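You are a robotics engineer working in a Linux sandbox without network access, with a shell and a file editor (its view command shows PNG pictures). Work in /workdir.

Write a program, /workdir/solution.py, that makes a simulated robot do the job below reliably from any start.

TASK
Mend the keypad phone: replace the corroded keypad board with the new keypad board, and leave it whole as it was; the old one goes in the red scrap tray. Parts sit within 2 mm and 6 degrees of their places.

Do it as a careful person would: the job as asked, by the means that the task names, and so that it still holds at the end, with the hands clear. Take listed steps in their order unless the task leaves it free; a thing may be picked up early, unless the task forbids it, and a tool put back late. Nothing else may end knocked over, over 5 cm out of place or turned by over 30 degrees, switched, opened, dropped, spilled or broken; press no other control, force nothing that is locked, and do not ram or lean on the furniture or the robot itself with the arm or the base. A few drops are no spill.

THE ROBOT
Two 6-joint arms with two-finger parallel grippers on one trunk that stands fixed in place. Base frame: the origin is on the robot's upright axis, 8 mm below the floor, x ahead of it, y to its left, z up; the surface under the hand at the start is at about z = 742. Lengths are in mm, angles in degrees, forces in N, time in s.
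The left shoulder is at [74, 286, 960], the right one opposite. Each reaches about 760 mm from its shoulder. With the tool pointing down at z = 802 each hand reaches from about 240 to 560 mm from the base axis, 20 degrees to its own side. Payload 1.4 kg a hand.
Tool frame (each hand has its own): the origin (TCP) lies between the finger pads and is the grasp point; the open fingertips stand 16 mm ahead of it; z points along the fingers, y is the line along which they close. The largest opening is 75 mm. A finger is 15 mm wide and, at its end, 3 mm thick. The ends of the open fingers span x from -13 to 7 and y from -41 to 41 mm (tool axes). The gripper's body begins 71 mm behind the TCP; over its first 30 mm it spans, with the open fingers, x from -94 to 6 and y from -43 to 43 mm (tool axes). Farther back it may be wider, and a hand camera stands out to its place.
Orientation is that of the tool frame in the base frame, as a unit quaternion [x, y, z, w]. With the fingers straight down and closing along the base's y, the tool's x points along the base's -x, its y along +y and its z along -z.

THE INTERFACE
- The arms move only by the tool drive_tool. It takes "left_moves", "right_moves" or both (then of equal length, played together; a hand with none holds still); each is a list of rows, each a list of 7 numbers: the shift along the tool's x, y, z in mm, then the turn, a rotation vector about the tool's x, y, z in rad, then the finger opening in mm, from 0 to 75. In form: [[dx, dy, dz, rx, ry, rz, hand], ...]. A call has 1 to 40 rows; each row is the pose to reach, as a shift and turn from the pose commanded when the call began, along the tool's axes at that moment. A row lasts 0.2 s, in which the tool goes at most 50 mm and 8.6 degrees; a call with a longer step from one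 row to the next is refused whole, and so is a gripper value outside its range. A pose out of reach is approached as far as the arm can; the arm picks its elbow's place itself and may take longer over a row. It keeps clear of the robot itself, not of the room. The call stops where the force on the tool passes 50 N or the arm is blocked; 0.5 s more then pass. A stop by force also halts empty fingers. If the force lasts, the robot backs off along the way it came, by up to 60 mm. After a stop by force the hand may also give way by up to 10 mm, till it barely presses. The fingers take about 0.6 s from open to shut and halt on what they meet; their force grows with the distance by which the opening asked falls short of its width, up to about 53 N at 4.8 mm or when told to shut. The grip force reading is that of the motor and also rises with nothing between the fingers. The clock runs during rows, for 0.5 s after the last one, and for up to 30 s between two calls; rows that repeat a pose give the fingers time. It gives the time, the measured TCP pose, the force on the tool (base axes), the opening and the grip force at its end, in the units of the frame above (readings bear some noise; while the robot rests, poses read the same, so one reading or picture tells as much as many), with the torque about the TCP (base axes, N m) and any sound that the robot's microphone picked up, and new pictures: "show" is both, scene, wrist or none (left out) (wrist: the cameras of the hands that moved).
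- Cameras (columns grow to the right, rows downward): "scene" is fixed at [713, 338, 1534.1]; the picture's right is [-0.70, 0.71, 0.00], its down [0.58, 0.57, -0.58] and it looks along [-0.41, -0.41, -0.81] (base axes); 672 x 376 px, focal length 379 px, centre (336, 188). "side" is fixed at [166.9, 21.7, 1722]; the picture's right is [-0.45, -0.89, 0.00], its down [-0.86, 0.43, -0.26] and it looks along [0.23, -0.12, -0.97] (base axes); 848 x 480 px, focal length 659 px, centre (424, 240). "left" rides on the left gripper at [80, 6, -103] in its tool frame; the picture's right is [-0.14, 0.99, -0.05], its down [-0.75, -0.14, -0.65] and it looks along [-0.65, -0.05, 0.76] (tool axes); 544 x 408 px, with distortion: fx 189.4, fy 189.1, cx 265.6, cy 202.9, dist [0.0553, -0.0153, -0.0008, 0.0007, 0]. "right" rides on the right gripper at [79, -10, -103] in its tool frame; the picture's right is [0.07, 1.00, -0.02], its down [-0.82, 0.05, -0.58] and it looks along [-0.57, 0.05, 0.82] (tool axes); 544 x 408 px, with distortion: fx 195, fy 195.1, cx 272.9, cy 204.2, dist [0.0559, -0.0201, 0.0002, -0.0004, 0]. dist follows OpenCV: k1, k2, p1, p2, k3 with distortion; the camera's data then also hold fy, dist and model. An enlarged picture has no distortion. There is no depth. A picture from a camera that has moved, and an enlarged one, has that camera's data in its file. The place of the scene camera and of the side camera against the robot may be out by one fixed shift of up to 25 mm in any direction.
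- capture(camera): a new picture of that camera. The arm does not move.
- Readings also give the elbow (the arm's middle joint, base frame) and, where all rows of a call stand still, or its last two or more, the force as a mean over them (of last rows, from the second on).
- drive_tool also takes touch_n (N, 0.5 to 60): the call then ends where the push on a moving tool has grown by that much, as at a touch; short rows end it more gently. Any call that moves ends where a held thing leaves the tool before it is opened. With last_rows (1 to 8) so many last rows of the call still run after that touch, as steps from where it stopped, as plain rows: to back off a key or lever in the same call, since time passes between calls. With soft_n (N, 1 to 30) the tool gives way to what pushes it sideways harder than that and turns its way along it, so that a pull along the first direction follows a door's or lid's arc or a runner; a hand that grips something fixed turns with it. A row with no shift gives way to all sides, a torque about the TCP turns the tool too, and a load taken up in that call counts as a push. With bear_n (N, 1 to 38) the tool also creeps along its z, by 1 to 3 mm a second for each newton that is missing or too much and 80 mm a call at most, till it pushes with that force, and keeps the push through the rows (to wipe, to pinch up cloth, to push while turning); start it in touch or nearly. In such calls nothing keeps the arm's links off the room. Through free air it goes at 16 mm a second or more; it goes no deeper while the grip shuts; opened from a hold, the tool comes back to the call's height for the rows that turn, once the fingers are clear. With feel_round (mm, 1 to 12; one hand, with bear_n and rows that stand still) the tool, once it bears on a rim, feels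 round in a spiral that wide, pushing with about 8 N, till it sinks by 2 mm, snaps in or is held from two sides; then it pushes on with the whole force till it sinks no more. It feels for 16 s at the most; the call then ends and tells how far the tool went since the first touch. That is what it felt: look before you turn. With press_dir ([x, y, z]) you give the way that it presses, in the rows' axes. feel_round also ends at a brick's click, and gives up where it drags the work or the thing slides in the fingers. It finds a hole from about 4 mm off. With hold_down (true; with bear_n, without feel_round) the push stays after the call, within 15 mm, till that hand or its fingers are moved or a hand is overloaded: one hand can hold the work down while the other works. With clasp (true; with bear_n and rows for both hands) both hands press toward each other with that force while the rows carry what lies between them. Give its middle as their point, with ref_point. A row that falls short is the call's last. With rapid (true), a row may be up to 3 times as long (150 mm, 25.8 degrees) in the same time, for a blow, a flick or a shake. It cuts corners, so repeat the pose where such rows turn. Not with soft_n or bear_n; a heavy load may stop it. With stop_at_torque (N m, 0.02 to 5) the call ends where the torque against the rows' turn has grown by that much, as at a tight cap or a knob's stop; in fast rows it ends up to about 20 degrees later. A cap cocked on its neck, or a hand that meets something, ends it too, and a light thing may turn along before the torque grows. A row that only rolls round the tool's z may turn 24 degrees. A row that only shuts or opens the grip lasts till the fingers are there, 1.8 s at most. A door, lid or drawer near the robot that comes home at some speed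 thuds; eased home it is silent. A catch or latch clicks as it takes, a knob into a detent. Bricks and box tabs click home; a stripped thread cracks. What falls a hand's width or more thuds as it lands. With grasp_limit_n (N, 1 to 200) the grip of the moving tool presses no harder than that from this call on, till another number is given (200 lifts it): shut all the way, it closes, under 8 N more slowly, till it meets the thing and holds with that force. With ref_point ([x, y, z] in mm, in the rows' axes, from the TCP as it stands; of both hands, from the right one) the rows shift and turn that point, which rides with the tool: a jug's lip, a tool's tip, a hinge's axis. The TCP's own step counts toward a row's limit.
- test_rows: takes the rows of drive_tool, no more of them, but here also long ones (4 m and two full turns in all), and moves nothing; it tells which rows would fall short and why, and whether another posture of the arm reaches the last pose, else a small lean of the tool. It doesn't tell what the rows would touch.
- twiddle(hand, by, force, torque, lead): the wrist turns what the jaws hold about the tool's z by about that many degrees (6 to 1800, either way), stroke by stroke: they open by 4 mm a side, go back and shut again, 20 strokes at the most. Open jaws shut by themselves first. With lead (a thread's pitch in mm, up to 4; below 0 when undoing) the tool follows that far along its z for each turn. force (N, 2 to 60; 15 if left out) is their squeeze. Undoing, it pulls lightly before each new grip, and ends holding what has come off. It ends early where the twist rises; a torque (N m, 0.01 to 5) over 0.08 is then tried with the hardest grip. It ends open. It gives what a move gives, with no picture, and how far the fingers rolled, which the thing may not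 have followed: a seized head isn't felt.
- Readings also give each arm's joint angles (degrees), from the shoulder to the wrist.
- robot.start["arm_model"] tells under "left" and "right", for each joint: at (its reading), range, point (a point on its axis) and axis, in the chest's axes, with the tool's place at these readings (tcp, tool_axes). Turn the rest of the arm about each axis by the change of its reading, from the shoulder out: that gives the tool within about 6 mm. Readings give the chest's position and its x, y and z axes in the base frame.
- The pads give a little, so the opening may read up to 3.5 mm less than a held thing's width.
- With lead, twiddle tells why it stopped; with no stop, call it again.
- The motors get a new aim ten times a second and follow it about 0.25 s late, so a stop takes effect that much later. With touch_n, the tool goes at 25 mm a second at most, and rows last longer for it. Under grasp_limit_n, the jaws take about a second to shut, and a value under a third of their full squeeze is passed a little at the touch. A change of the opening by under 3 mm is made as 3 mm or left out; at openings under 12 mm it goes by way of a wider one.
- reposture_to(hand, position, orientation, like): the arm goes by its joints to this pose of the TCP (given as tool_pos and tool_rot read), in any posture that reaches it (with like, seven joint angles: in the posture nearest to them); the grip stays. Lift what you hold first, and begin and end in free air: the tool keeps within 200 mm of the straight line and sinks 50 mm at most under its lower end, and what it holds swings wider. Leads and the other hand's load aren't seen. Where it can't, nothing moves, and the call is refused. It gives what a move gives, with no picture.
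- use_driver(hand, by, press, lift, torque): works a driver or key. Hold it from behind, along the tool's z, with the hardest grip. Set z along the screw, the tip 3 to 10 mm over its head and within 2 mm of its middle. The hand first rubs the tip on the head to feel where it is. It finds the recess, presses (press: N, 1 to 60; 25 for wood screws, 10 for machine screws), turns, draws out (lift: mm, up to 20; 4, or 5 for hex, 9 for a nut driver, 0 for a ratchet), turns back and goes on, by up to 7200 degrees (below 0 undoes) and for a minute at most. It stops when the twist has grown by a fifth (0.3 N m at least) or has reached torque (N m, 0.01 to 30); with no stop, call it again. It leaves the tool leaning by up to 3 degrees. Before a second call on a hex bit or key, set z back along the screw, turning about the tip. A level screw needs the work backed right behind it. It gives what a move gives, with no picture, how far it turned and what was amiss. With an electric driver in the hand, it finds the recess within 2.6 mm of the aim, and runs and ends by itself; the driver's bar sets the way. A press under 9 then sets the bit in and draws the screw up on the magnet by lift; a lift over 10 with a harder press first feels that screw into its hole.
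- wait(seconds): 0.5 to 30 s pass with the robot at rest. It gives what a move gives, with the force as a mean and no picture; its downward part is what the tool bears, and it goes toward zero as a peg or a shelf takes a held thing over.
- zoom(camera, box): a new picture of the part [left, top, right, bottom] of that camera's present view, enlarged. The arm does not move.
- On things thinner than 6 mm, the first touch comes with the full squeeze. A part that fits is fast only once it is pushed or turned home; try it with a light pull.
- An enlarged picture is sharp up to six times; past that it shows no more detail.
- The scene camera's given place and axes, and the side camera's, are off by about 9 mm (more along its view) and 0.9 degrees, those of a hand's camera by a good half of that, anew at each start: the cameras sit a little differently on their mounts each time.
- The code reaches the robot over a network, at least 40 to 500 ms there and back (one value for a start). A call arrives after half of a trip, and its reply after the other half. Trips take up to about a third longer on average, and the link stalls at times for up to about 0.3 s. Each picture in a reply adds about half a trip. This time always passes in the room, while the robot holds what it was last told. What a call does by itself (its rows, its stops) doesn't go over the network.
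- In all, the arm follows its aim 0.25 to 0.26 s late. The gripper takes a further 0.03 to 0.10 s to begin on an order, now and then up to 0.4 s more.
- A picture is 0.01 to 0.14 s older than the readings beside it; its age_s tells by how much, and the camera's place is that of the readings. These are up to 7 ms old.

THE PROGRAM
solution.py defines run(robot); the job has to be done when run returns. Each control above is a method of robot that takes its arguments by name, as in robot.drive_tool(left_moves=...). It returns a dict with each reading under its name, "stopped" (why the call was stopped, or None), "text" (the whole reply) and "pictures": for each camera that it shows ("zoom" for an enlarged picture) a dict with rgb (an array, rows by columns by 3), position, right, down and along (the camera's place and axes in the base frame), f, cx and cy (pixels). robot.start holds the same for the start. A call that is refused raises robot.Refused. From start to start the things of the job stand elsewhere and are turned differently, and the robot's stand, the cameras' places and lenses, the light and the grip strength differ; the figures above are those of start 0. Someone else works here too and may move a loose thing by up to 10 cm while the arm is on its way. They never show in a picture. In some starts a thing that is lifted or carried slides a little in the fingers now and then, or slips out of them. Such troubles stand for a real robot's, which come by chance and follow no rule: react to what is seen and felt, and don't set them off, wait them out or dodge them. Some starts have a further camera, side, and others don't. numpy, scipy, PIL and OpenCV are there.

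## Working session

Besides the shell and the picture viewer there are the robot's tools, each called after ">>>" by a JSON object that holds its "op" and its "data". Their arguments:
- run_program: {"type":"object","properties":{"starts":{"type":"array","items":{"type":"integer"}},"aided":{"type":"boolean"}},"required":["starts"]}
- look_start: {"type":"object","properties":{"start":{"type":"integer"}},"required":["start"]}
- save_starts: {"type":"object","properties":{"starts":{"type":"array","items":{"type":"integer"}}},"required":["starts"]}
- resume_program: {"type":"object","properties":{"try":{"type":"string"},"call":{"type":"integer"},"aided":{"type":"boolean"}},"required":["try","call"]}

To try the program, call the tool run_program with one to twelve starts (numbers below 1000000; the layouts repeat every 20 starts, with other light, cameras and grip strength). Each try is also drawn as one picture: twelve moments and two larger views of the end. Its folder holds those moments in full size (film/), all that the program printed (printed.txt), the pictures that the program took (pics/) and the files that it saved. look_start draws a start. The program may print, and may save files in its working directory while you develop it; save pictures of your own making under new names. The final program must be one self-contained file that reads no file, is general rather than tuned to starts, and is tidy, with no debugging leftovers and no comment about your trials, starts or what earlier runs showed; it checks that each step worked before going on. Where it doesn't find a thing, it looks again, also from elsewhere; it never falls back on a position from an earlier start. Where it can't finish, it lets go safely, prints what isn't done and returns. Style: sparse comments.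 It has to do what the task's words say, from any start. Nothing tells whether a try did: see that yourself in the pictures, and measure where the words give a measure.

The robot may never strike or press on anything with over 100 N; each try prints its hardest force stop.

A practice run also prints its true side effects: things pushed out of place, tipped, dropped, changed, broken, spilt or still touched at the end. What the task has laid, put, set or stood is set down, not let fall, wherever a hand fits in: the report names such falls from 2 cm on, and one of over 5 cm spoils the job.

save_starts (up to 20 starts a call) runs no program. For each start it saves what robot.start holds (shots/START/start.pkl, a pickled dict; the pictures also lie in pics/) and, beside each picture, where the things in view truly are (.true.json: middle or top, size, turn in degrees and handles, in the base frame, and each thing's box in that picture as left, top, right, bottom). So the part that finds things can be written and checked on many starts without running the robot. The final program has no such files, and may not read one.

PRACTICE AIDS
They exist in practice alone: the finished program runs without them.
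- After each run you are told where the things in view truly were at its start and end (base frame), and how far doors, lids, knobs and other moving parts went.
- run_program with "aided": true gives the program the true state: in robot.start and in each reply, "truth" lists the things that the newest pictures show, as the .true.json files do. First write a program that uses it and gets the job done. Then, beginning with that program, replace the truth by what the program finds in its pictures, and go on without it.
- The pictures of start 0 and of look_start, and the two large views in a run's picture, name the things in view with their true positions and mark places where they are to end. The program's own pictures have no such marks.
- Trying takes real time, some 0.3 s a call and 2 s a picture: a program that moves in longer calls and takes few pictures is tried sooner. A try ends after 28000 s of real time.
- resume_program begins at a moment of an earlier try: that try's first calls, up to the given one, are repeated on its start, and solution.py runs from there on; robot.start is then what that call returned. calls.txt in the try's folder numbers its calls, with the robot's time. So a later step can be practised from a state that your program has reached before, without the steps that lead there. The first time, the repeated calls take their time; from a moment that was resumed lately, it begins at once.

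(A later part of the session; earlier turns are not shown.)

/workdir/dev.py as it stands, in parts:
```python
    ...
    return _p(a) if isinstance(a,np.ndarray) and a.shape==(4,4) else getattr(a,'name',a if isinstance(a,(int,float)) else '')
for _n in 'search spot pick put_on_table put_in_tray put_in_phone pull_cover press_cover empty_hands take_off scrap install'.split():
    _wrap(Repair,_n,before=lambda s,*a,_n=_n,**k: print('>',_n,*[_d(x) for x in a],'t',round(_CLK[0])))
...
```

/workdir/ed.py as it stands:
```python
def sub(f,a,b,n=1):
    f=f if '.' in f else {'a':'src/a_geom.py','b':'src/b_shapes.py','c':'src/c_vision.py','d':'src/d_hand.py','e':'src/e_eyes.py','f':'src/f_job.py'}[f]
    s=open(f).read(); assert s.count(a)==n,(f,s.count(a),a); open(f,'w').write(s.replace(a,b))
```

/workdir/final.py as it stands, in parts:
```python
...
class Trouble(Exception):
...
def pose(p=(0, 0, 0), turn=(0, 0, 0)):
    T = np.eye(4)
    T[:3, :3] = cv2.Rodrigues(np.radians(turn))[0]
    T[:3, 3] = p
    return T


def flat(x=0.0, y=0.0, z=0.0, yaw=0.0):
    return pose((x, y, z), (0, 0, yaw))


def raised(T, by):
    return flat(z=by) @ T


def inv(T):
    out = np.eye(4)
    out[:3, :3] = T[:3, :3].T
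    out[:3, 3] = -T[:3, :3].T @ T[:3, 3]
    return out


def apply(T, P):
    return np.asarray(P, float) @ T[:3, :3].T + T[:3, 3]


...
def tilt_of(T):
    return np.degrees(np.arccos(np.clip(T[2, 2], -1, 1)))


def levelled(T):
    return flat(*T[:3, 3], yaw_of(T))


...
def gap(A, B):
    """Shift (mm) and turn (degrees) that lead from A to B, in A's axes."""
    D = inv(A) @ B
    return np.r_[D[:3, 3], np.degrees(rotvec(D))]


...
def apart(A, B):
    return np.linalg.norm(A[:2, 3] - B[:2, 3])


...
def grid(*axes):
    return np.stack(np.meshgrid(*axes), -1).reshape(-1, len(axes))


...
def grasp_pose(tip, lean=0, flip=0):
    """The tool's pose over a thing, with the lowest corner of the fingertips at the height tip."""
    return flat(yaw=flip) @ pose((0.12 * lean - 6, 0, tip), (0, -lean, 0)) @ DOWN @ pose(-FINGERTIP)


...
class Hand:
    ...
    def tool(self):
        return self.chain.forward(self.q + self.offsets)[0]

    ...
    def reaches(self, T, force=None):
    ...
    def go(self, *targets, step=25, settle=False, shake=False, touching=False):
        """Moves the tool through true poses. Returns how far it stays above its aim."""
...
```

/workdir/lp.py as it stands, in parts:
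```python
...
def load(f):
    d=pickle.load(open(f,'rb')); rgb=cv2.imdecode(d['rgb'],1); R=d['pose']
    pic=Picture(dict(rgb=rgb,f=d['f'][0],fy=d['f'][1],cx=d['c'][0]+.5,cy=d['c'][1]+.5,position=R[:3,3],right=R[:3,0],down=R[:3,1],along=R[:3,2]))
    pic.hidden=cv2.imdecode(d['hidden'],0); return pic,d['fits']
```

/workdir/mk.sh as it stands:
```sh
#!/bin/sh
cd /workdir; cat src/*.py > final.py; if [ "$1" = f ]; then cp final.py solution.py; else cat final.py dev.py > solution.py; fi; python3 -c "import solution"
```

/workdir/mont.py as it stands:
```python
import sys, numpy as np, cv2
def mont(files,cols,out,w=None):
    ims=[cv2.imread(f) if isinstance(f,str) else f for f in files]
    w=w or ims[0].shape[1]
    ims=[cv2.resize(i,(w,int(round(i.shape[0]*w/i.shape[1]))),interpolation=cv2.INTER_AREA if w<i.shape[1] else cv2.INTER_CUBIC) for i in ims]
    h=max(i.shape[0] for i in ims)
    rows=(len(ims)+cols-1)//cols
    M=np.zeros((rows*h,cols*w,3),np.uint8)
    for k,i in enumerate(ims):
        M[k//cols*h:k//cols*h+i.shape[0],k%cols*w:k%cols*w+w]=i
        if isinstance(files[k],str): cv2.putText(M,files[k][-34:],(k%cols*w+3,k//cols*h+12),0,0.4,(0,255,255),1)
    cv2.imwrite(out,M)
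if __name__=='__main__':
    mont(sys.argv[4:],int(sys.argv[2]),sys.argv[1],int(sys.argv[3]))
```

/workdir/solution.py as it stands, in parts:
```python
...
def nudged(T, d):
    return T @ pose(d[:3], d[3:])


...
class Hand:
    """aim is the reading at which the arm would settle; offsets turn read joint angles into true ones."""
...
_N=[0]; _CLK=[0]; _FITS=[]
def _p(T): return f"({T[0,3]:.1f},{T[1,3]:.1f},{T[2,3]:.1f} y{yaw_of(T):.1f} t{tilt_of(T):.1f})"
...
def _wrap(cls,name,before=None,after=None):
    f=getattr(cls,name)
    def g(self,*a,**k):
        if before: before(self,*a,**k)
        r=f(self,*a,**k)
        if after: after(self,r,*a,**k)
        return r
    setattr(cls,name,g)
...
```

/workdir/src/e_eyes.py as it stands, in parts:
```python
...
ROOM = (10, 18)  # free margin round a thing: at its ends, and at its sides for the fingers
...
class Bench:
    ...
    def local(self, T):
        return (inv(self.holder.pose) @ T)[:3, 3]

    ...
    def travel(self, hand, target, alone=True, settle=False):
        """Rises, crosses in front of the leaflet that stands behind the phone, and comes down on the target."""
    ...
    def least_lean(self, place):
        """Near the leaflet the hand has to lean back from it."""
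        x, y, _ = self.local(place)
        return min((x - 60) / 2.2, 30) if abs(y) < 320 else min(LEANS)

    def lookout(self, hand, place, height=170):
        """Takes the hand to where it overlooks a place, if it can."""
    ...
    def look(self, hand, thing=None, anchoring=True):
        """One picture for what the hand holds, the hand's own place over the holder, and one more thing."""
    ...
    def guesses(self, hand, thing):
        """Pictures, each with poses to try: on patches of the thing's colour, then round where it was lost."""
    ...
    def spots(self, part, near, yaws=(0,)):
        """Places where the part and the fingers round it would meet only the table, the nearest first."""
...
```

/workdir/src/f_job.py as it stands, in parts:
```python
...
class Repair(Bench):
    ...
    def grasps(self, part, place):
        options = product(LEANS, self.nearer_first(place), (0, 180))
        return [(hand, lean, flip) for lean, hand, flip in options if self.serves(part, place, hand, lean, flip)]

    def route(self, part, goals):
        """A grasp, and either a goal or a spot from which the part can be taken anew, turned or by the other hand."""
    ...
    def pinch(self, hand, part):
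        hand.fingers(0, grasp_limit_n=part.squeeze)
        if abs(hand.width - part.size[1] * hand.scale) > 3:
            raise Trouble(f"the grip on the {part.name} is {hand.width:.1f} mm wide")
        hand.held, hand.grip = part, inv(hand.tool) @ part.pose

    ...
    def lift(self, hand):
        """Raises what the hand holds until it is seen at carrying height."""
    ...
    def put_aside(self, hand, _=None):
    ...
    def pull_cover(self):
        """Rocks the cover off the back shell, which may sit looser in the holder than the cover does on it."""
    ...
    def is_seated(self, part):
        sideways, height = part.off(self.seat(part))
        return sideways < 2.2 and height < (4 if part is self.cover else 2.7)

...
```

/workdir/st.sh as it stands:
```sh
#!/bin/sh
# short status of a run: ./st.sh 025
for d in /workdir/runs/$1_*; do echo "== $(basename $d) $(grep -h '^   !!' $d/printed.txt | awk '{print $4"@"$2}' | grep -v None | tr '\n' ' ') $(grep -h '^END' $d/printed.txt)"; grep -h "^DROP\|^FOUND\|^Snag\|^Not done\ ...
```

```bash
cd /workdir && cat ed.py lp.py && cat > /tmp/e.py <<'EOF'
from ed import sub
sub('b','''    def off(self, goal):''','''    def outline(self, margin=(0, 0)):
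        """Points all over its underside, in its own axes."""
        x, y = self.hi[:2] + margin
        return grid(np.linspace(-x, x, 15), np.linspace(-y, y, 9), [0])

    def covers(self, P, margin=0):
        """How many of these points lie over or under it."""
        return np.all(np.abs(apply(inv(self.pose), P)[..., :2]) < self.hi[:2] + margin, axis=-1).sum()

    def off(self, goal):''')
sub('a','''def wrap(angle):''','''def as_lying(T):
    return levelled(T) if tilt_of(T) < 3 else T


def wrap(angle):''')
sub('e','''        half = part.hi[:2] + ROOM
        patch = grid(np.linspace(-half[0], half[0], 15), np.linspace(-half[1], half[1], 9), [0])
        others = [t for t in (self.holder, self.tray, self.rest, *self.parts) if t is not part and t.pose is not None]
''','')
sub('e','''            P = apply(place @ flat(yaw=yaw), patch)
            if bare(P) and not any(np.all(np.abs(apply(inv(t.pose), P)[:, :2]) < t.hi[:2] + 8, axis=1).any() for t in others):''','''            P = apply(place @ flat(yaw=yaw), part.outline(ROOM))
            if bare(P) and not any(thing.covers(P, 8) for thing in self.besides(part)):''')
sub('e','''    # -------- getting about
''','''    def besides(self, part):
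        return [t for t in (self.holder, self.tray, self.rest, *self.parts) if t is not part and t.pose is not None]

    # -------- getting about
''')
sub('e','''    def guesses(self, hand, thing):''','''    def guesses(self, hand, thing, closely):''')
sub('e','''        if thing.lost and thing is not self.tray:''','''        if closely:''')
sub('e','''    def spot(self, hand, thing):''','''    def spot(self, hand, thing, closely=False):''')
sub('e','''self.guesses(hand, thing):''','''self.guesses(hand, thing, closely):''')
sub('e','''            if self.lookout(hand, place) and self.spot(hand, thing):
                return
        raise''','''            if self.lookout(hand, place) and self.spot(hand, thing, place is thing.pose and thing is not self.tray):
                return
        raise''')
sub('f','''        tool = levelled(place) @ grasp_pose(part.tip, lean, flip)
        return lean >= self.least_lean(place) and all(hand.reaches(raised(tool, z)) for z in (40, -5))
''','''        tools = (as_lying(place) @ grasp_pose(part.tip + z, lean, flip) for z in (40, -5))
        return lean >= self.least_lean(place) and all(map(hand.reaches, tools))
''')
sub('f','''    def straddle(self, hand, part, grasp):
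        """Brings the open fingers down on both sides of the part."""
        def target(above=0.0):
            return raised((levelled(part.pose) if tilt_of(part.pose) < 3 else part.pose) @ grasp, above)

        hand.opening = min(75, part.size[1] + 20)
        for _ in range(4):
            self.travel(hand, target(part.size[2] - part.tip + 22), settle=True)
            if not self.look(hand, part):
                raise Trouble(f"the {part.name} isn't where it was")
            if apart(hand.tool, target()) < 3 and abs(gap(hand.tool, target())[5]) < 3:
                break
        hand.go(target(6), step=8, settle=True)
        if not self.look(hand, part) or apart(hand.tool, target()) > 6:
            raise Trouble(f"the {part.name} isn't where it was")
        on_table = part.tip < 0 and not self.is_seated(part)
        for _ in range(3):
            hand.go(target(), step=8, settle=True, touching=on_table)
            if on_table or abs(hand.tool[2, 3] - target()[2, 3]) < 0.8:
                break
''','''    def hover(self, hand, part, tool):
        """Brings the tool to a pose that is given in the part's axes."""
        for _ in range(4):
            self.travel(hand, as_lying(part.pose) @ tool, settle=True)
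            if not self.look(hand, part):
                raise Trouble(f"the {part.name} isn't where it was")
            target = as_lying(part.pose) @ tool
            if apart(hand.tool, target) < 3 and abs(gap(hand.tool, target)[5]) < 3:
                break

    def straddle(self, hand, part, grasp):
        """Brings the open fingers down on both sides of the part."""
        def target(above=0.0):
            return as_lying(part.pose) @ raised(grasp, above)

        hand.opening = min(75, part.size[1] + (20 if tilt_of(part.pose) < 6 else 13))
        self.hover(hand, part, raised(grasp, part.size[2] - part.tip + 22))
        hand.go(target(6), step=8, settle=True)
        if not self.look(hand, part) or apart(hand.tool, target(6)) > 6:
            raise Trouble(f"the {part.name} isn't where it was")
        on_table = part.tip < 0 and not self.is_seated(part)
        for _ in range(3):
            hand.go(target(), step=8, settle=True, touching=on_table)
            short = hand.tool[2, 3] - target()[2, 3]
            if on_table or abs(short) < 0.8:
                break
        if part.tip + short > part.size[2] + 2:
            hand.go(target(short + 15), step=8)
            raise Trouble(f"the fingers don't get down beside the {part.name}")

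    def way_out(self, part):
        """For a part that lies against something: a shift along the table that makes room for the fingers."""
        near = self.besides(part)
        fingers = apply(part.pose, part.outline((12 - part.hi[0], 15)))
        whole = np.vstack([fingers, apply(part.pose, part.outline())])
        hemmed = any(thing.covers(whole if part.missed else fingers) for thing in near) and (part.missed or tilt_of(part.pose) < 6)
        if not hemmed or any(thing.covers(part.pose[:3, 3]) for thing in near):
            return None
        shifts = grid(range(-40, 41, 8), range(-40, 41, 8), [0])
        return pose(min(shifts, key=lambda d: sum(thing.covers(whole + d, 8) for thing in near) + 0.1 * np.linalg.norm(d)))

    def slide(self, part, shift):
        """Draws a part along the table with the fingertips on its top."""
        hand, lean, flip = self.route(part, [part.pose])[0]
        touch = grasp_pose(part.size[2] + (10 if part.riders else 0), lean, flip)
        hand.opening = part.size[1] - 13
        self.hover(hand, part, raised(touch, 22))
        pressed = as_lying(part.pose) @ raised(touch, -7)
        hand.go(pressed, shift @ pressed, step=3, touching=True)
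        hand.go(raised(hand.tool, 25), step=8, settle=True)
        part.pose, part.missed = shift @ part.pose, False
        self.look(hand, part)
''')
sub('f','''        self.straddle(hand, part, grasp_pose(part.tip, lean, flip))
        self.pinch(hand, part)
        self.lift(hand)
''','''        part.missed = True
        self.straddle(hand, part, grasp_pose(part.tip, lean, flip))
        self.pinch(hand, part)
        part.missed = False
        self.lift(hand)
''')
sub('b','self.pose, self.lost = None, False','self.pose, self.lost, self.missed = None, False, False')
sub('f','''        outline = apply(inv(self.holder.pose) @ part.pose, grid(np.linspace(part.lo[0], part.hi[0], 5), (part.lo[1], part.hi[1]), [0]))
        return tilt_of(part.pose) < 4 and not np.all(np.abs(outline[:, :2]) < self.holder.hi[:2] + 5, axis=1).any()
''','''        return tilt_of(part.pose) < 4 and not any(thing.covers(apply(part.pose, part.outline()), 5) for thing in self.besides(part))
''')
sub('f','''            if part is self.cover and self.is_seated(part):
                self.put_aside(self.pull_cover())
            else:''','''            shift = self.way_out(part)
            if shift is not None:
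                self.slide(part, shift)
            elif part is self.cover and self.is_seated(part):
                self.put_aside(self.pull_cover())
            else:''')
sub('f','''        for spot in self.spots(part, flat(y=5 * hand.side) @ hand.tool @ hand.grip, (heading,)):
            if all(hand.reaches(flat(x, 0, z) @ spot @ inv(hand.grip)) for x in (-10, 15) for z in (-8, 40)) and self.grasps(part, spot):''','''        out_of_the_way = self.holder.pose @ flat(-95, self.local(hand.tool)[1] + 5 * hand.side)
        for spot in self.spots(part, out_of_the_way, (heading,)):
            if all(hand.reaches(flat(x, 0, z) @ spot @ inv(hand.grip)) for x in (-20, 15) for z in (-8, 40)) and self.grasps(part, spot):''')
EOF
python3 /tmp/e.py 2>&1 || (cp /tmp/e.py e_.py; python3 e_.py); sed -i "s/'search spot pick /'search spot slide pick /" dev.py; ./mk.sh; python3 - <<'EOF'
import json,glob
d=json.load(open(glob.glob('/workdir/shots/0/pics/*scene*.true.json')[0]))
print(str(d)[:2500])
EOF
```

```text
def sub(f,a,b,n=1):
    f=f if '.' in f else {'a':'src/a_geom.py','b':'src/b_shapes.py','c':'src/c_vision.py','d':'src/d_hand.py','e':'src/e_eyes.py','f':'src/f_job.py'}[f]
    s=open(f).read(); assert s.count(a)==n,(f,s.count(a),a); open(f,'w').write(s.replace(a,b))
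import os; os.system('cat src/*.py > final.py')
from final import *
import pickle, glob
np.set_printoptions(precision=2,suppress=True,linewidth=200)
def load(f):
    d=pickle.load(open(f,'rb')); rgb=cv2.imdecode(d['rgb'],1); R=d['pose']
    pic=Picture(dict(rgb=rgb,f=d['f'][0],fy=d['f'][1],cx=d['c'][0]+.5,cy=d['c'][1]+.5,position=R[:3,3],right=R[:3,0],down=R[:3,1],along=R[:3,2]))
    pic.hidden=cv2.imdecode(d['hidden'],0); return pic,d['fits']
{'time_s': 0.0, 'things': [{'name': 'new keypad board', 'centre': [394.0, -358.0, 752.0], 'size': [43.0, 111.0, 3.0], 'yaw': 97.0, 'tilt': 0, 'foot_top_z': [750.0, 753.0], 'box': [214, 124, 254, 155]}, {'name': 'grey rubber keypad', 'centre': [374.0, -99.0, 772.0], 'size': [40.0, 45.0, 10.0], 'yaw': -101.0, 'tilt': 0, 'foot_top_z': [767.0, 777.0], 'box': [293, 176, 315, 193]}, {'name': 'small phone display', 'centre': [420.0, -108.0, 770.0], 'size': [36.0, 40.0, 6.0], 'yaw': -101.0, 'tilt': 0, 'foot_top_z': [767.0, 773.0], 'box': [277, 186, 295, 202]}, {'name': 'black back shell', 'centre': [398.0, -104.0, 759.0], 'size': [53.0, 121.0, 18.0], 'yaw': -101.0, 'tilt': 0, 'foot_top_z': [751.0, 768.0], 'box': [270, 190, 322, 213]}, {'name': 'orange front cover', 'centre': [398.0, -104.0, 766.0], 'size': [53.0, 121.0, 19.0], 'yaw': -101.0, 'tilt': 0, 'foot_top_z': [757.0, 776.0], 'box': [268, 171, 322, 212]}, {'name': 'scrap', 'top': [499.0, 174.0, 746.0], 'size': [92.0, 151.0], 'yaw': -106.0}, {'name': 'narrow board rest', 'centre': [389.0, -360.0, 746.0], 'size': [31.0, 112.0, 7.0], 'yaw': -90.0, 'tilt': 0, 'foot_top_z': [742.0, 750.0]}, {'name': 'red scrap tray', 'centre': [499.0, 174.0, 755.0], 'size': [98.0, 157.0, 25.0], 'yaw': -106.0, 'tilt': 0, 'foot_top_z': [743.0, 767.0], 'box': [306, 265, 395, 345]}, {'name': 'leaflet', 'centre':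 [632.0, -152.0, 877.0], 'size': [424.0, 195.0, 268.0], 'yaw': -102.0, 'tilt': 0, 'foot_top_z': [743.0, 1011.0], 'box': [95, 110, 287, 355]}]}
```

```bash
cd /workdir && rm -f e_.py; git status 2>/dev/null | head -1; grep -c "def slide" src/f_job.py; python3 - <<'EOF'
import json,glob,numpy as np
for s in range(20):
    th={}
    for f in glob.glob(f'/workdir/shots/{s}/pics/*.true.json'):
        for t in json.load(open(f))['things']: th[t['name']]=t
    r=th.get('narrow board rest'); b=th.get('new keypad board'); p=th.get('orange front cover')
    oth=[(k,v['centre'],v['size']) for k,v in th.items() if not any(w in k for w in 'board keypad display shell cover scrap leaflet holder frame earpiece'.split())]
    print(s,p and p['centre'][:2],r and r['size'],r and r['yaw'],b and b['yaw'],r and b and np.subtract(b['centre'],r['centre'])[:2],oth)
EOF
```

```text
1
0 [398.0, -104.0] [31.0, 112.0, 7.0] -90.0 97.0 [5. 2.] []
1 [393.0, 7.0] [28.0, 104.0, 8.0] -48.0 -54.0 [-4. -1.] []
2 [345.0, -42.0] [29.0, 106.0, 8.0] -109.0 98.0 [4. 1.] []
3 [410.0, 87.0] [29.0, 107.0, 7.0] -90.0 90.0 [4. 5.] []
4 [292.0, -72.0] [30.0, 111.0, 8.0] -95.0 -95.0 [-6. -2.] []
5 [479.0, -67.0] [30.0, 109.0, 8.0] -45.0 -75.0 [5. 2.] []
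6 [321.0, -43.0] [31.0, 114.0, 8.0] -93.0 113.0 [ 4. -2.] []
7 [349.0, -194.0] [31.0, 113.0, 8.0] -52.0 113.0 [-2. -3.] []
8 [376.0, -18.0] [29.0, 107.0, 8.0] -113.0 96.0 [2. 3.] []
9 [343.0, -46.0] [30.0, 111.0, 8.0] -99.0 -100.0 [ 3. -4.] []
10 [431.0, 55.0] [32.0, 119.0, 8.0] -134.0 65.0 [4. 2.] []
11 [365.0, 149.0] [30.0, 111.0, 8.0] -105.0 -83.0 [0. 1.] []
12 [374.0, -23.0] [31.0, 115.0, 9.0] -76.0 -101.0 [-2.  1.] []
13 [306.0, 14.0] [30.0, 110.0, 8.0] -53.0 -79.0 [3. 2.] []
14 [422.0, 102.0] [29.0, 106.0, 7.0] -86.0 96.0 [ 0. -3.] []
15 [358.0, -77.0] [30.0, 111.0, 8.0] -82.0 73.0 [-1.  2.] []
16 [310.0, -16.0] [32.0, 118.0, 8.0] -79.0 99.0 [ 1. -2.] []
17 [348.0, 61.0] [31.0, 112.0, 8.0] -88.0 92.0 [-2.  2.] []
18 [424.0, -6.0] [32.0, 116.0, 8.0] -93.0 -92.0 [3. 3.] []
19 [407.0, -67.0] [31.0, 112.0, 8.0] -128.0 31.0 [ 2. -1.] []
```

```bash
cd /workdir && cat > drop3.py <<'EOF'

# ---- practice only: let go of parts near the holder's edge
_rng=np.random.default_rng(); _send=Hand.send; _left={}; _count={}
ZONE={'front cover':(55,90,1),'mid frame':(70,85,1),'corroded board':(35,85,1),'new board':(35,85,2)}
def _send2(s,poses,**k):
    p=s.held
    if p and p.name in ZONE and s.opening==0 and _count.get(p.name,0)<ZONE[p.name][2] and not _pulling[0]:
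        _left.setdefault(p.name,_rng.uniform(*ZONE[p.name][:2]))
        W=inv(_S[0].holder.pose)@s.tool@inv(s.reading)
        y=np.array([abs((W@T@s.grip)[1,3]) for T in (s.aim,*poses)])-_left[p.name]
        cross=np.nonzero(y[1:]*y[:-1]<0)[0]
        if len(cross):
            i=int(cross[0]); del _left[p.name]; _count[p.name]=_count.get(p.name,0)+1
            A=(s.aim,*poses)[i]; at=nudged(A,gap(A,poses[i])*y[i]/(y[i]-y[i+1]))
            _send(s,[*poses[:i],at,at])
            s.opening=min(75,s.width+8); _send(s,[at,at]); _send(s,[raised(s.aim,15)]); s.opening=0; _send(s,[s.aim]*3)
            print('DROP',p.name,_p(W@at@s.grip),'t',round(_CLK[0]))
            raise Trouble('let go')
    _send(s,poses,**k)
Hand.send=_send2
_pulling=[False]; _S=[None]
_wrap(Repair,'stance',before=lambda s:(_pulling.__setitem__(0,True),_S.__setitem__(0,s)))
_wrap(Repair,'lift',before=lambda s,h:_pulling.__setitem__(0,False))
_wrap(Repair,'search',after=lambda s,r,t: s.sightings and t is not s.tray and print('FOUND',t.name,_p(inv(s.holder.pose)@t.pose),'v%03d'%_N[0]))
_wrap(Repair,'slide',after=lambda s,r,t,d: print('FOUND slid',d[:2,3],_p(inv(s.holder.pose)@t.pose),t.lost,'v%03d'%_N[0]))
EOF
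./mk.sh; cat drop3.py >> solution.py
```

```text
(no output)
```

>>> {"op": "run_program", "data": {"starts": [4,5,7,11,13,18], "aided": true}}

```text
start 4: the program ran to its end; ended at 652 s after 306 calls; force stops 0; side effects: none; picture: runs/039_start4/film.png
truly, at the start (base frame, mm): new keypad board middle [321.0, -403.0, 753.0], turned -95.0 degrees; grey rubber keypad middle [269.0, -70.0, 772.0], turned -95.0 degrees; small phone display middle [314.0, -74.0, 770.0], turned -95.0 degrees; black back shell middle [292.0, -72.0, 760.0], turned -95.0 degrees; orange front cover middle [292.0, -72.0, 767.0], turned -95.0 degrees; scrap top [400.0, 220.0, 747.0], turned -148.0 degrees; leaflet middle [516.0, -99.0, 870.0], turned -102.0 degrees; narrow board rest middle [327.0, -401.0, 748.0], turned -95.0 degrees; red scrap tray middle [400.0, 220.0, 755.0], turned -148.0 degrees
truly, at the end (base frame, mm): new keypad board middle [293.0, -72.0, 762.0], turned -95.0 degrees; white mid frame middle [292.0, -72.0, 766.0], turned -95.0 degrees; grey rubber keypad middle [269.0, -70.0, 772.0], turned -95.0 degrees; small phone display middle [314.0, -75.0, 770.0], turned -95.0 degrees; gold earpiece middle [342.0, -77.0, 770.0], turned -95.0 degrees; black back shell middle [292.0, -72.0, 760.0], turned -95.0 degrees; orange front cover middle [189.0, -223.0, 753.0], turned -109.0 degrees; corroded keypad board middle [403.0, 215.0, 749.0], turned -148.0 degrees; scrap top [400.0, 220.0, 747.0], turned -148.0 degrees; narrow board rest middle [327.0, -401.0, 748.0], turned -95.0 degrees; coiled cable middle [347.0, 634.0, 915.0]; red scrap tray middle [400.0, 220.0, 755.0], turned -148.0 degrees; bottom right small parts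 cabinet drawer middle [537.0, 644.0, 937.0], slid to 0.0 (shut 0.0, open 125.0); third right small parts cabinet drawer middle [537.0, 644.0, 1010.0], slid to 0.0 (shut 0.0, open 125.0); leaflet middle [516.0, -99.0, 870.0], turned -102.0 degrees; second right small parts cabinet drawer middle [537.0, 644.0, 1083.0], slid to 0.0 (shut 0.0, open 125.0)
truly, parts that move: bottom right small parts cabinet drawer slides from 0 (shut) to 125 (open) mm: 0 at the start, 0 to 0 on the way, 0 at the end; third right small parts cabinet drawer slides from 0 (shut) to 125 (open) mm: 0 at the start, 0 to 0 on the way, 0 at the end; second right small parts cabinet drawer slides from 0 (shut) to 125 (open) mm: 0 at the start, 0 to 0 on the way, 0 at the end
0 t0.0) err [-1.2  1.  -1.6] [ 0.2 -0.3  0.5] short -1.6 F [-1.1  0.7 -1.1]  e118
END t 652 cpu 33
====================================================================================================================================================================================================================================================================================================================================================================================================================================================================================================================================================================================================================================================================================================================================================================================================================================================================================================================================================================================================================================================================================================================================================================================================================================================================================================================================================================================================================================================================================================================================================================================================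============================================================================================================================================================================================================================================================================================================================================================================================================================================================================================================================================================================================================================================================================================================================================================================================================================================================================================

start 5: the program ran to its end; ended at 1067 s after 410 calls; force stops 0; side effects: none; picture: runs/039_start5/film.png
truly, at the start (base frame, mm): new keypad board middle [520.0, -190.0, 736.0], turned -75.0 degrees; grey rubber keypad middle [457.0, -71.0, 754.0], turned -79.0 degrees; small phone display middle [500.0, -63.0, 752.0], turned -79.0 degrees; black back shell middle [479.0, -67.0, 742.0], turned -79.0 degrees; orange front cover middle [479.0, -67.0, 749.0], turned -79.0 degrees; scrap top [517.0, 303.0, 730.0], turned -95.0 degrees; red scrap tray middle [517.0, 303.0, 738.0], turned -95.0 degrees; narrow board rest middle [515.0, -192.0, 730.0], turned -45.0 degrees; leaflet middle [751.0, -25.0, 858.0], turned -77.0 degrees
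truly, at the end (base frame, mm): new keypad board middle [480.0, -67.0, 744.0], turned -79.0 degrees; grey rubber keypad middle [458.0, -71.0, 754.0], turned -79.0 degrees; small phone display middle [501.0, -63.0, 752.0], turned -79.0 degrees; black back shell middle [479.0, -67.0, 742.0], turned -79.0 degrees; orange front cover middle [479.0, -67.0, 749.0], turned -80.0 degrees; corroded keypad board middle [521.0, 302.0, 732.0], turned -95.0 degrees; scrap top [517.0, 303.0, 730.0], turned -95.0 degrees; red scrap tray middle [517.0, 303.0, 738.0], turned -95.0 degrees; narrow board rest middle [515.0, -193.0, 730.0], turned -46.0 degrees; bottom right small parts cabinet drawer middle [520.0, 688.0, 920.0], slid to 0.0 (shut 0.0, open 125.0); third right small parts cabinet drawer middle [520.0, 688.0, 993.0], slid to 0.0 (shut 0.0, open 125.0); second right small parts cabinet drawer middle [520.0, 688.0, 1066.0], slid to 0.0 (shut 0.0, open 125.0); top drawer middle [356.0, 805.0, 770.0], slid to 0.0 (shut 0.0, open 475.0)
truly, parts that move: bottom right small parts cabinet drawer slides from 0 (shut) to 125 (open) mm: 0 at the start, 0 to 0 on the way, 0 at the end; second right small parts cabinet drawer slides from 0 (shut) to 125 (open) mm: 0 at the start, 0 to 0 on the way, 0 at the end; top drawer slides from 0 (shut) to 475 (open) mm: 0 at the start, 0 to 0 on the way, 0 at the end; third right small parts cabinet drawer slides from 0 (shut) to 125 (open) mm: 0 at the start, 0 to 0 on the way, 0 at the end
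 t0.0) err [ 3.7  0.  -2.6] [ 0.5 -0.3  0. ] short -2.6 F [ 2.2 -1.   0.4]  e121
END t 1067 cpu 30
=============================================================================================================================================================================================================================================================================================================================================================================================================================================================================================================================================================================================================================================================================================================================================================================================================================================================================================================================================================================================================================================================================================================================================================================================================================================================================================================================================================================================================================================================================================================================================================================================================================================================================================================================================================================================================================================================================================================================================================================================================================================================================================================================================================================================================================================================================================================================================================================================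===================================================================================================

start 7: the program ran to its end; ended at 1782 s after 627 calls; force stops 0; side effects: none; picture: runs/039_start7/film.png
truly, at the start (base frame, mm): new keypad board middle [313.0, -505.0, 743.0], turned 113.0 degrees; grey rubber keypad middle [326.0, -189.0, 762.0], turned -102.0 degrees; small phone display middle [371.0, -199.0, 760.0], turned -102.0 degrees; black back shell middle [349.0, -194.0, 750.0], turned -102.0 degrees; orange front cover middle [349.0, -194.0, 756.0], turned -102.0 degrees; scrap top [511.0, 106.0, 737.0], turned -111.0 degrees; narrow board rest middle [315.0, -502.0, 737.0], turned -52.0 degrees; red scrap tray middle [511.0, 106.0, 745.0], turned -111.0 degrees; leaflet middle [598.0, -229.0, 866.0], turned -105.0 degrees
truly, at the end (base frame, mm): new keypad board middle [349.0, -194.0, 751.0], turned -102.0 degrees; white mid frame middle [349.0, -194.0, 756.0], turned -102.0 degrees; grey rubber keypad middle [319.0, -188.0, 763.0], turned -112.0 degrees; small phone display middle [371.0, -199.0, 760.0], turned -102.0 degrees; gold earpiece middle [295.0, -126.0, 736.0], turned -12.0 degrees; black back shell middle [349.0, -194.0, 750.0], turned -102.0 degrees; orange front cover middle [299.0, -44.0, 742.0], turned -102.0 degrees; corroded keypad board middle [511.0, 106.0, 739.0], turned -111.0 degrees; scrap top [511.0, 106.0, 737.0], turned -111.0 degrees; narrow board rest middle [315.0, -502.0, 737.0], turned -52.0 degrees; coiled cable middle [443.0, 557.0, 904.0]; leaflet middle [598.0, -229.0, 866.0], turned -105.0 degrees; red scrap tray middle [511.0, 106.0, 745.0], turned -111.0 degrees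; bottom right small parts cabinet drawer middle [679.0, 486.0, 927.0], slid to 0.0 (shut 0.0, open 125.0); top drawer middle [573.0, 658.0, 777.0], slid to 0.0 (shut 0.0, open 475.0); third right small parts cabinet drawer middle [679.0, 486.0, 1000.0], slid to 0.0 (shut 0.0, open 125.0)
truly, parts that move: bottom right small parts cabinet drawer slides from 0 (shut) to 125 (open) mm: 0 at the start, 0 to 0 on the way, 0 at the end; top drawer slides from 0 (shut) to 475 (open) mm: 0 at the start, 0 to 0 on the way, 0 at the end; third right small parts cabinet drawer slides from 0 (shut) to 125 (open) mm: 0 at the start, 0 to 0 on the way, 0 at the end; second right small parts cabinet drawer slides from 0 (shut) to 125 (open) mm: 0 at the start, 0 to 0 on the way, 0 at the end
 t0.0) err [-0.3  1.8 -2.4] [ 0.1 -0.4  0.2] short -2.4 F [-1.5  1.7 -0.2]  e120
END t 1782 cpu 42
==================================================================================================================================================================================================================================================================================================================================================================================================================================================================================================================================================================================================================================================================================================================================================================================================================================================================================================================================================================================================================================================================================================================================================================================================================================================================================================================================================================================================================================================================================================================================================================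==============================================================================================================================================================================================================================================================================================================================================================================================================================================================================================================================================================================================================================================================================================================================================================================================================================================================================================================================

start 11: the program ran to its end; ended at 1038 s after 380 calls; force stops 0; side effects: none; picture: runs/039_start11/film.png
truly, at the start (base frame, mm): new keypad board middle [490.0, -78.0, 752.0], turned -83.0 degrees; grey rubber keypad middle [342.0, 144.0, 772.0], turned -77.0 degrees; small phone display middle [386.0, 154.0, 770.0], turned -77.0 degrees; black back shell middle [365.0, 149.0, 759.0], turned -77.0 degrees; orange front cover middle [365.0, 149.0, 766.0], turned -77.0 degrees; scrap top [291.0, 457.0, 747.0], turned -76.0 degrees; red scrap tray middle [291.0, 457.0, 755.0], turned -76.0 degrees; narrow board rest middle [490.0, -79.0, 747.0], turned -105.0 degrees; leaflet middle [659.0, 212.0, 885.0], turned -76.0 degrees
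truly, at the end (base frame, mm): new keypad board middle [364.0, 149.0, 761.0], turned -77.0 degrees; white mid frame middle [365.0, 149.0, 766.0], turned -77.0 degrees; grey rubber keypad middle [342.0, 143.0, 771.0], turned -77.0 degrees; small phone display middle [387.0, 154.0, 770.0], turned -77.0 degrees; gold earpiece middle [414.0, 161.0, 770.0], turned -77.0 degrees; black back shell middle [365.0, 149.0, 759.0], turned -77.0 degrees; orange front cover middle [365.0, 149.0, 766.0], turned -77.0 degrees; corroded keypad board middle [295.0, 462.0, 748.0], turned -76.0 degrees; scrap top [289.0, 462.0, 747.0], turned -76.0 degrees; red scrap tray middle [289.0, 462.0, 755.0], turned -76.0 degrees; privacy film pack middle [278.0, -570.0, 651.0], turned 13.0 degrees; screen glass pack middle [281.0, -601.0, 653.0], turned 12.0 degrees; earpiece pack middle [279.0, -634.0, 641.0], turned 13.0 degrees; privacy film pack middle [306.0, -656.0, 644.0], turned 12.0 degrees; lens guard pack middle [307.0, -685.0, 643.0], turned 13.0 degrees; narrow board rest middle [490.0, -79.0, 747.0], turned -105.0 degrees
truly, parts that move: bottom right small parts cabinet drawer slides from 0 (shut) to 125 (open) mm: 0 at the start, 0 to 0 on the way, 0 at the end; third right small parts cabinet drawer slides from 0 (shut) to 125 (open) mm: 0 at the start, 0 to 0 on the way, 0 at the end
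 t0.0) err [-1.8 -1.3 -4.8] [-0.2  0.8 -0.4] short -4.8 F [ 0.2  0.  -1. ]  e119
END t 1037 cpu 42
=============================================================================================================================================================================================================================================================================================================================================================================================================================================================================================================================================================================================================================================================================================================================================================================================================================================================================================================================================================================================================================================================================================================================================================================================================================================================================================================================================================================================================================================================================================================================================================================================================================================================================================================================================================================================================================================================================================================================================================================================================================================================================================================================================================================================================================================================================================================================================================================================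===================================================================================================

start 13: the program ran to its end; ended at 433 s after 202 calls; force stops 0; side effects: none; picture: runs/039_start13/film.png
truly, at the start (base frame, mm): new keypad board middle [335.0, -173.0, 748.0], turned -79.0 degrees; grey rubber keypad middle [284.0, 18.0, 766.0], turned -100.0 degrees; small phone display middle [327.0, 11.0, 764.0], turned -100.0 degrees; black back shell middle [306.0, 14.0, 755.0], turned -100.0 degrees; orange front cover middle [306.0, 14.0, 761.0], turned -100.0 degrees; scrap top [471.0, 310.0, 743.0], turned -92.0 degrees; narrow board rest middle [332.0, -175.0, 743.0], turned -53.0 degrees; leaflet middle [542.0, -31.0, 881.0], turned -100.0 degrees; red scrap tray middle [471.0, 310.0, 751.0], turned -92.0 degrees
truly, at the end (base frame, mm): new keypad board middle [335.0, -173.0, 748.0], turned -79.0 degrees; white mid frame middle [299.0, 99.0, 742.0], turned -102.0 degrees; grey rubber keypad middle [276.0, 104.0, 747.0], turned -102.0 degrees; small phone display middle [319.0, 95.0, 745.0], turned -102.0 degrees; gold earpiece middle [339.0, 126.0, 743.0], turned 166.0 degrees; black back shell middle [306.0, 14.0, 755.0], turned -100.0 degrees; orange front cover middle [294.0, -68.0, 748.0], turned -101.0 degrees; corroded keypad board middle [314.0, 56.0, 749.0], turned -100.0 degrees; scrap top [471.0, 310.0, 743.0], turned -92.0 degrees; red scrap tray middle [471.0, 310.0, 751.0], turned -92.0 degrees; narrow board rest middle [332.0, -175.0, 743.0], turned -53.0 degrees
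0 t0.0) err [-0.1 -2.5 -6.7] [ 1.  -0.2 -0.1] short -6.8 F [-0.8 -0.7 -0.6]  e120
END t 433 cpu 21
=============================================================================================================================================================================================================================================================================================================================================================================================================================================================================================================================================================================================================================================================================================================================================================================================================================================================================================================================================================================================================================================================================================================================================================================================================================================================================================================================================================================================================================================================================================================================================================================================================================================================================================================================================================================================================================================================================================================================================================================================================================================================================================================================================================================================================================================================================================================================================================================================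===================================================================================================

start 18: the program ran to its end; ended at 626 s after 261 calls; force stops 0; side effects: none; picture: runs/039_start18/film.png
truly, at the start (base frame, mm): new keypad board middle [512.0, -342.0, 748.0], turned -92.0 degrees; grey rubber keypad middle [402.0, -7.0, 766.0], turned -88.0 degrees; small phone display middle [446.0, -6.0, 764.0], turned -88.0 degrees; black back shell middle [424.0, -6.0, 754.0], turned -88.0 degrees; orange front cover middle [424.0, -6.0, 760.0], turned -88.0 degrees; scrap top [419.0, 304.0, 742.0], turned -113.0 degrees; narrow board rest middle [509.0, -345.0, 742.0], turned -93.0 degrees; red scrap tray middle [419.0, 304.0, 750.0], turned -113.0 degrees; leaflet middle [695.0, 9.0, 873.0], turned -89.0 degrees
truly, at the end (base frame, mm): new keypad board middle [436.0, -65.0, 754.0], turned -110.0 degrees; white mid frame middle [343.0, 89.0, 741.0], turned -90.0 degrees; grey rubber keypad middle [319.0, 93.0, 747.0], turned -87.0 degrees; small phone display middle [364.0, 90.0, 745.0], turned -90.0 degrees; gold earpiece middle [363.0, 115.0, 741.0], turned -5.0 degrees; black back shell middle [424.0, -6.0, 754.0], turned -88.0 degrees; orange front cover middle [372.0, -107.0, 747.0], turned -76.0 degrees; corroded keypad board middle [427.0, 307.0, 744.0], turned -113.0 degrees; scrap top [421.0, 309.0, 742.0], turned -112.0 degrees; red scrap tray middle [421.0, 309.0, 750.0], turned -112.0 degrees; narrow board rest middle [509.0, -345.0, 742.0], turned -93.0 degrees; privacy film pack middle [195.0, -694.0, 648.0], turned 2.0 degrees; screen glass pack middle [191.0, -725.0, 649.0], turned 1.0 degrees
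0 t0.0) err [-0.7  1.7 -4. ] [-0.1  0.7 -0.2] short -3.9 F [-0.4  0.7 -0.7]  e120
END t 626 cpu 23
=============================================================================================================================================================================================================================================================================================================================================================================================================================================================================================================================================================================================================================================================================================================================================================================================================================================================================================================================================================================================================================================================================================================================================================================================================================================================================================================================================================================================================================================================================================================================================================================================================================================================================================================================================================================================================================================================================================================================================================================================================================================================================================================================================================================================================================================================================================================================================================================================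===================================================================================================
```

```bash
cd /workdir && ./st.sh 039 | cut -c1-105
```

```text
== 039_start11 pop@144 snap@959 pop@963 snap@989 pop@999 snap@1020  END t 1037 cpu 42
      1 DROP front cover (-72.4,79.1,37.0 y-0.1 t0.1) t 188
      1 FOUND front cover (-67.8,82.8,-5.6 y3.7 t0.7) v022
      1 DROP mid frame (-52.5,-82.0,25.7 y-0.5 t0.2) t 246
      1 FOUND mid frame (-55.3,-78.8,-9.4 y-0.2 t2.4) v028
      1 DROP corroded board (-10.4,55.4,28.4 y0.1 t0.2) t 330
      1 FOUND corroded board (-4.0,55.5,8.2 y0.7 t19.5) v034
      1 Snag: the fingers don't get down beside the corroded board.
      1 FOUND slid [40. 40.] (34.5,79.7,2.8 y7.1 t30.1) False v040
      1 Snag: the fingers don't get down beside the corroded board.
      1 FOUND slid [16. 24.] (55.1,98.1,3.4 y6.9 t30.0) True v046
      1 FOUND corroded board (43.8,92.3,-8.6 y11.7 t2.5) v049
      1 DROP new board (3.9,-53.1,22.3 y-1.6 t1.9) t 563
      1 FOUND new board (16.0,-61.7,1.0 y-1.5 t1.7) v058
      1 FOUND slid [ 40. -40.] (26.8,-80.3,-1.5 y-0.2 t6.5) False v061
      1 DROP new board (15.4,-55.8,27.4 y-0.3 t4.9) t 640
      1 FOUND new board (15.8,-58.5,0.8 y-1.5 t1.2) v065
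      1 FOUND slid [ 40. -40.] (45.2,-105.4,1.5 y-1.1 t1.4) True v067
      1 FOUND new board (28.0,-76.3,-1.0 y-2.5 t6.5) v068
      1 FOUND slid [  8. -16.] (-55.0,-77.6,-7.1 y0.4 t0.6) False v082
      1 FOUND slid [ 16. -16.] (-45.8,-90.0,-7.1 y2.9 t0.7) False v084
      1 Snag: the front cover isn't where it was.
      1 FOUND front cover (-56.0,116.9,-6.4 y22.0 t0.7) v094
      1 The phone is mended and the corroded board is in the scrap tray.
== 039_start13 pop@118  END t 433 cpu 21
      1 DROP front cover (-8.5,-81.0,32.2 y0.3 t0.5) t 157
      1 FOUND front cover (3.5,-82.4,-6.5 y-0.2 t0.2) v018
      1 DROP mid frame (-13.0,75.9,26.8 y-0.1 t0.3) t 208
      1 FOUND mid frame (-14.7,72.5,-12.2 y-0.2 t4.4) v024
      1 FOUND slid [ 0. 24.] (-22.0,86.2,-7.2 y0.4 t0.4) False v027
      1 DROP corroded board (3.0,38.1,27.5 y0.6 t0.2) t 299
      1 FOUND corroded board (2.1,45.8,-0.8 y0.1 t15.6) v032
      5 Snag: the fingers don't get down beside the corroded board.
      1 Not done: putting the corroded board in the tray, fitting the new board, putting the frame back, 
== 039_start18 pop@112  END t 626 cpu 23
      1 DROP front cover (-63.4,-68.8,35.8 y0.0 t0.5) t 157
      1 FOUND front cover (-57.4,-94.0,-6.0 y13.3 t0.7) v018
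      1 DROP mid frame (-73.7,83.7,27.7 y0.5 t0.2) t 214
      1 FOUND mid frame (-74.9,69.0,-13.7 y-0.4 t1.8) v025
      1 FOUND slid [ 0. 32.] (-76.5,95.7,-13.7 y-1.6 t1.4) False v028
      1 DROP corroded board (-2.0,80.1,32.9 y-6.7 t0.6) t 319
      1 FOUND corroded board (-8.4,80.1,-0.4 y-6.5 t6.6) v034
      1 Snag: the left arm stopped in row 5 (left hand): the held thing left the tool; the commanded pose
      1 FOUND corroded board (-10.0,79.6,-1.1 y-6.9 t6.3) v038
      1 DROP new board (10.8,-46.2,28.3 y-0.5 t0.5) t 457
      1 FOUND new board (11.6,-46.8,6.3 y-0.7 t15.5) v049
      1 Snag: the grip on the new board is 0.0 mm wide.
      1 Snag: the fingers don't get down beside the new board.
      3 Snag: the grip on the new board is 0.0 mm wide.
      1 Not done: fitting the new board, putting the frame back, putting the cover back, pressing the cov
== 039_start4 pop@109  END t 652 cpu 33
      1 DROP front cover (-54.5,-76.5,38.4 y0.1 t0.4) t 143
      1 FOUND front cover (-50.5,-83.5,-4.6 y-8.5 t0.7) v018
      1 Snag: the front cover isn't where it was.
      1 FOUND front cover (-85.4,-150.0,-4.9 y-14.2 t0.5) v021
      1 DROP mid frame (2.7,78.7,25.8 y0.2 t0.3) t 211
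      1 FOUND mid frame (13.5,79.4,-7.9 y0.1 t0.6) v028
      1 DROP corroded board (3.4,41.3,26.2 y0.2 t0.5) t 283
      1 FOUND corroded board (12.2,41.9,7.3 y0.2 t4.1) v034
      1 DROP new board (0.5,-74.0,34.6 y-0.1 t2.6) t 401
      1 FOUND new board (15.2,-88.5,-8.9 y2.8 t0.5) v046
      1 DROP new board (6.6,-69.2,26.9 y2.0 t0.4) t 443
      1 FOUND new board (18.2,-101.6,-8.6 y22.6 t0.4) v052
      1 FOUND slid [ 0. 16.] (1.2,86.5,-8.5 y-2.5 t0.1) False v063
      1 FOUND slid [ 0. 16.] (-5.3,96.5,-8.0 y-4.2 t0.2) False v065
      1 Snag: the front cover isn't where it was.
      1 FOUND front cover (-90.3,-163.0,-6.0 y-13.8 t1.4) v075
      1 Snag: the front cover isn't where it was.
      1 FOUND front cover (-90.6,-163.4,-6.1 y-13.6 t1.1) v077
      1 Snag: the front cover isn't where it was.
      1 FOUND front cover (-90.7,-163.6,-6.3 y-13.6 t1.1) v080
      1 Snag: the front cover isn't where it was.
      1 FOUND front cover (-90.9,-163.4,-6.2 y-13.7 t1.2) v082
      1 Snag: the front cover isn't where it was.
      1 FOUND front cover (-90.4,-163.5,-6.2 y-13.7 t1.1) v084
      1 Snag: the front cover isn't where it was.
      1 Not done: putting the cover back, pressing the cover home.
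== 039_start5 pop@185 snap@1052  END t 1067 cpu 30
      1 DROP front cover (-59.0,63.8,33.9 y0.1 t0.4) t 222
      1 FOUND front cover (-57.8,75.5,-2.3 y-6.1 t8.8) v035
      1 DROP mid frame (-27.5,-72.4,27.0 y-0.1 t0.3) t 345
      1 FOUND mid frame (-29.2,-72.2,-11.6 y-0.1 t2.2) v049
      1 FOUND slid [-40. -32.] (-76.7,-88.6,-8.0 y-0.0 t0.3) False v051
      1 Snag: the grip on the corroded board is 49.3 mm wide.
      1 DROP corroded board (4.4,70.7,26.7 y-3.0 t0.7) t 536
      1 FOUND corroded board (4.2,73.2,-7.5 y0.4 t0.4) v066
      1 FOUND slid [ 0. 24.] (3.4,80.5,-7.5 y0.7 t1.0) False v069
      1 FOUND slid [ 0. 16.] (3.3,86.0,-7.2 y0.9 t1.2) False v071
      1 FOUND slid [-8.  8.] (2.7,87.5,-7.2 y0.9 t1.1) False v073
      1 Snag: the grip on the corroded board is 0.0 mm wide.
      1 DROP new board (7.6,-59.7,25.9 y2.1 t0.3) t 740
      1 FOUND new board (11.5,-65.2,-3.9 y0.8 t11.1) v087
      1 The phone is mended and the corroded board is in the scrap tray.
== 039_start7 pop@130  END t 1782 cpu 42
      1 DROP front cover (-54.2,-82.3,37.3 y-1.1 t0.4) t 176
      1 FOUND front cover (-58.9,-78.9,-2.8 y6.2 t6.2) v019
      1 DROP mid frame (-49.4,83.5,24.9 y0.2 t0.4) t 280
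      1 FOUND mid frame (-47.6,85.2,-8.9 y2.5 t0.3) v030
      1 DROP corroded board (9.2,57.1,28.4 y-1.8 t0.6) t 368
      1 FOUND corroded board (3.6,58.2,2.2 y-2.4 t12.5) v035
      1 Snag: the grip on the corroded board is 0.0 mm wide.
      1 FOUND slid [40. 40.] (33.8,102.9,1.8 y-0.4 t3.2) True v043
      1 FOUND corroded board (37.6,94.7,-2.2 y-38.5 t7.6) v044
      1 Snag: the left arm stopped in row 8 (left hand): the held thing left the tool; the commanded pose
      1 FOUND corroded board (31.6,129.8,-7.5 y-34.1 t0.8) v048
      1 FOUND slid [16.  0.] (33.2,130.4,-7.0 y-34.2 t0.2) False v052
      1 FOUND slid [16.  0.] (37.0,131.2,-7.1 y-34.0 t0.2) False v054
      1 FOUND slid [ 8. -8.] (37.8,130.3,-7.1 y-33.8 t0.2) False v056
      1 DROP new board (8.5,-36.8,20.9 y-17.1 t1.4) t 698
      1 FOUND new board (6.1,-47.7,0.6 y-16.3 t13.0) v066
      1 DROP new board (6.8,-42.6,27.3 y-15.2 t12.2) t 743
      1 FOUND new board (5.4,-51.0,0.3 y-10.9 t13.5) v071
      1 FOUND slid [ 0. 16.] (-49.3,88.1,-7.7 y-1.2 t0.7) False v081
      6 Snag: the front cover doesn't go into its place.
      1 Not done: putting the cover back, pressing the cover home.
```

```bash
cd /workdir && f=runs/039_start4/printed.txt; n=$(grep -n "^DROP front" $f | head -1 | cut -d: -f1); sed -n "$n,$((n+22))p" $f | cut -c1-140; echo ...; n=$(grep -n "^> install front" $f | head -1 | cut -d: -f1); sed -n "$n,$((n+12))p" $f | cut -c1-140; python3 mont.py view/a.png 3 520 runs/039_start4/v0{18,19,20,21,74,75}.jpg
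```

```text
DROP front cover (-54.5,-76.5,38.4 y0.1 t0.4) t 143
Snag: let go.
> empty_hands t 143
   fingers 12.0 11.9
    go r (258.8,-148.3,823.3 y-4.9 t12.4) err [-0.5 -0.3  0.9] [ 0.   0.2 -0.3] short 0.8 F [ 1.1  0.8 -0.1] se e116
> take_off front cover t 150
> search front cover t 150
    go r (256.0,-144.8,923.0 y-5.2 t0.0) err [-1.6 -0.7 -4.1] [0.2 0.6 0.1] short -4.3 F [-0.4  0.2 -1.6]  e113
> spot right front cover True t 153
   v018 r front cover r 14 q 0.40 [ 1.5  0.9 -1.9 -0.2 -1.   0.3] (224.8,-154.9,741.0 y166.2 t1.0)
   v018 r front cover r 14 q 0.99 [-1.3 -0.8 -2.6  0.5  0.4  0.3] (224.9,-154.9,740.3 y-13.8 t0.6)
   v018 r front cover r 4 q 0.99 [ 0.   0.  -0.   0.1  0.   0. ] (224.9,-154.9,740.3 y-13.8 t0.7)
FOUND front cover (-50.5,-83.5,-4.6 y-8.5 t0.7) v018
> slide front cover (-16.0,-16.0,0.0 y0.0 t0.0) t 153
    go r (250.0,-400.0,927.0 y0.0 t0.0) err [-0.4  0.2 -2. ] [ 0.3 -0.2  0.3] short -1.9 F [-1.5  0.5 -1.5]  e119
    go l (225.9,-155.1,796.4 y-13.8 t0.0) err [ 0.3 -0.6 -0.2] [ 0.1 -0.2  0.1] short -0.1 F [-0.1  0.4  0. ] se e47
   v019 l front cover r 4 q 0.01 [ 0.1 -0.   0.  -0.2  0.   2. ] (225.0,-154.9,740.4 y-11.7 t0.5)
   v019 l front cover r 14 q 0.06 [-2.1 12.3  0.9 -1.8 -0.3  7.6] (225.8,-142.4,741.4 y-6.2 t1.2)
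Snag: the front cover isn't where it was.
> empty_hands t 165
> take_off front cover t 167
> search front cover t 167
    go l (250.0,400.0,927.0 y0.0 t0.0) err [-1.2 -1.1  0.9] [-0.3 -0.2  0.1] short 0.8 F [-0.8 -0.6 -1.1]  e120
...
> install front cover t 575
> pick front cover right -10 0 t 575
    go l (250.0,400.0,927.0 y0.0 t0.0) err [-0.8 -0.6 -0.9] [-0.1 -0.   0. ] short -0.9 F [-1.8 -1.2 -0.6]  e119
    go r (186.4,-218.7,794.7 y-19.4 t10.0) err [ 0.3  1.1 -0. ] [-0.2 -0.  -0.1] short 0.0 F [-0.6  0.2 -0.3] se e146
   v073 r front cover r 4 q 0.01 [ 0.3 -0.2  0.2 -0.1 -0.   0.1] (184.3,-218.2,740.3 y-19.3 t0.5)
   v073 r front cover r 14 q 0.20 [ -8.6 -12.9   0.3  -1.1   0.2  -0. ] (171.7,-227.2,740.5 y-19.5 t1.5)
Snag: the front cover isn't where it was.
> empty_hands t 586
> install front cover t 588
> search front cover t 588
    go r (256.0,-218.0,923.0 y-5.2 t0.0) err [-0.4  0.8 -3.3] [-0.3  0.6  0.8] short -3.4 F [ 0.  -1.  -1.6]  e119
> spot right front cover True t 592
   v074 r front cover r 14 q 0.01 [ 3.5  3.1 -4.3  2.5 -1.7  4. ] (297.4,-651.5,738.7 y136.6 t3.0)
```

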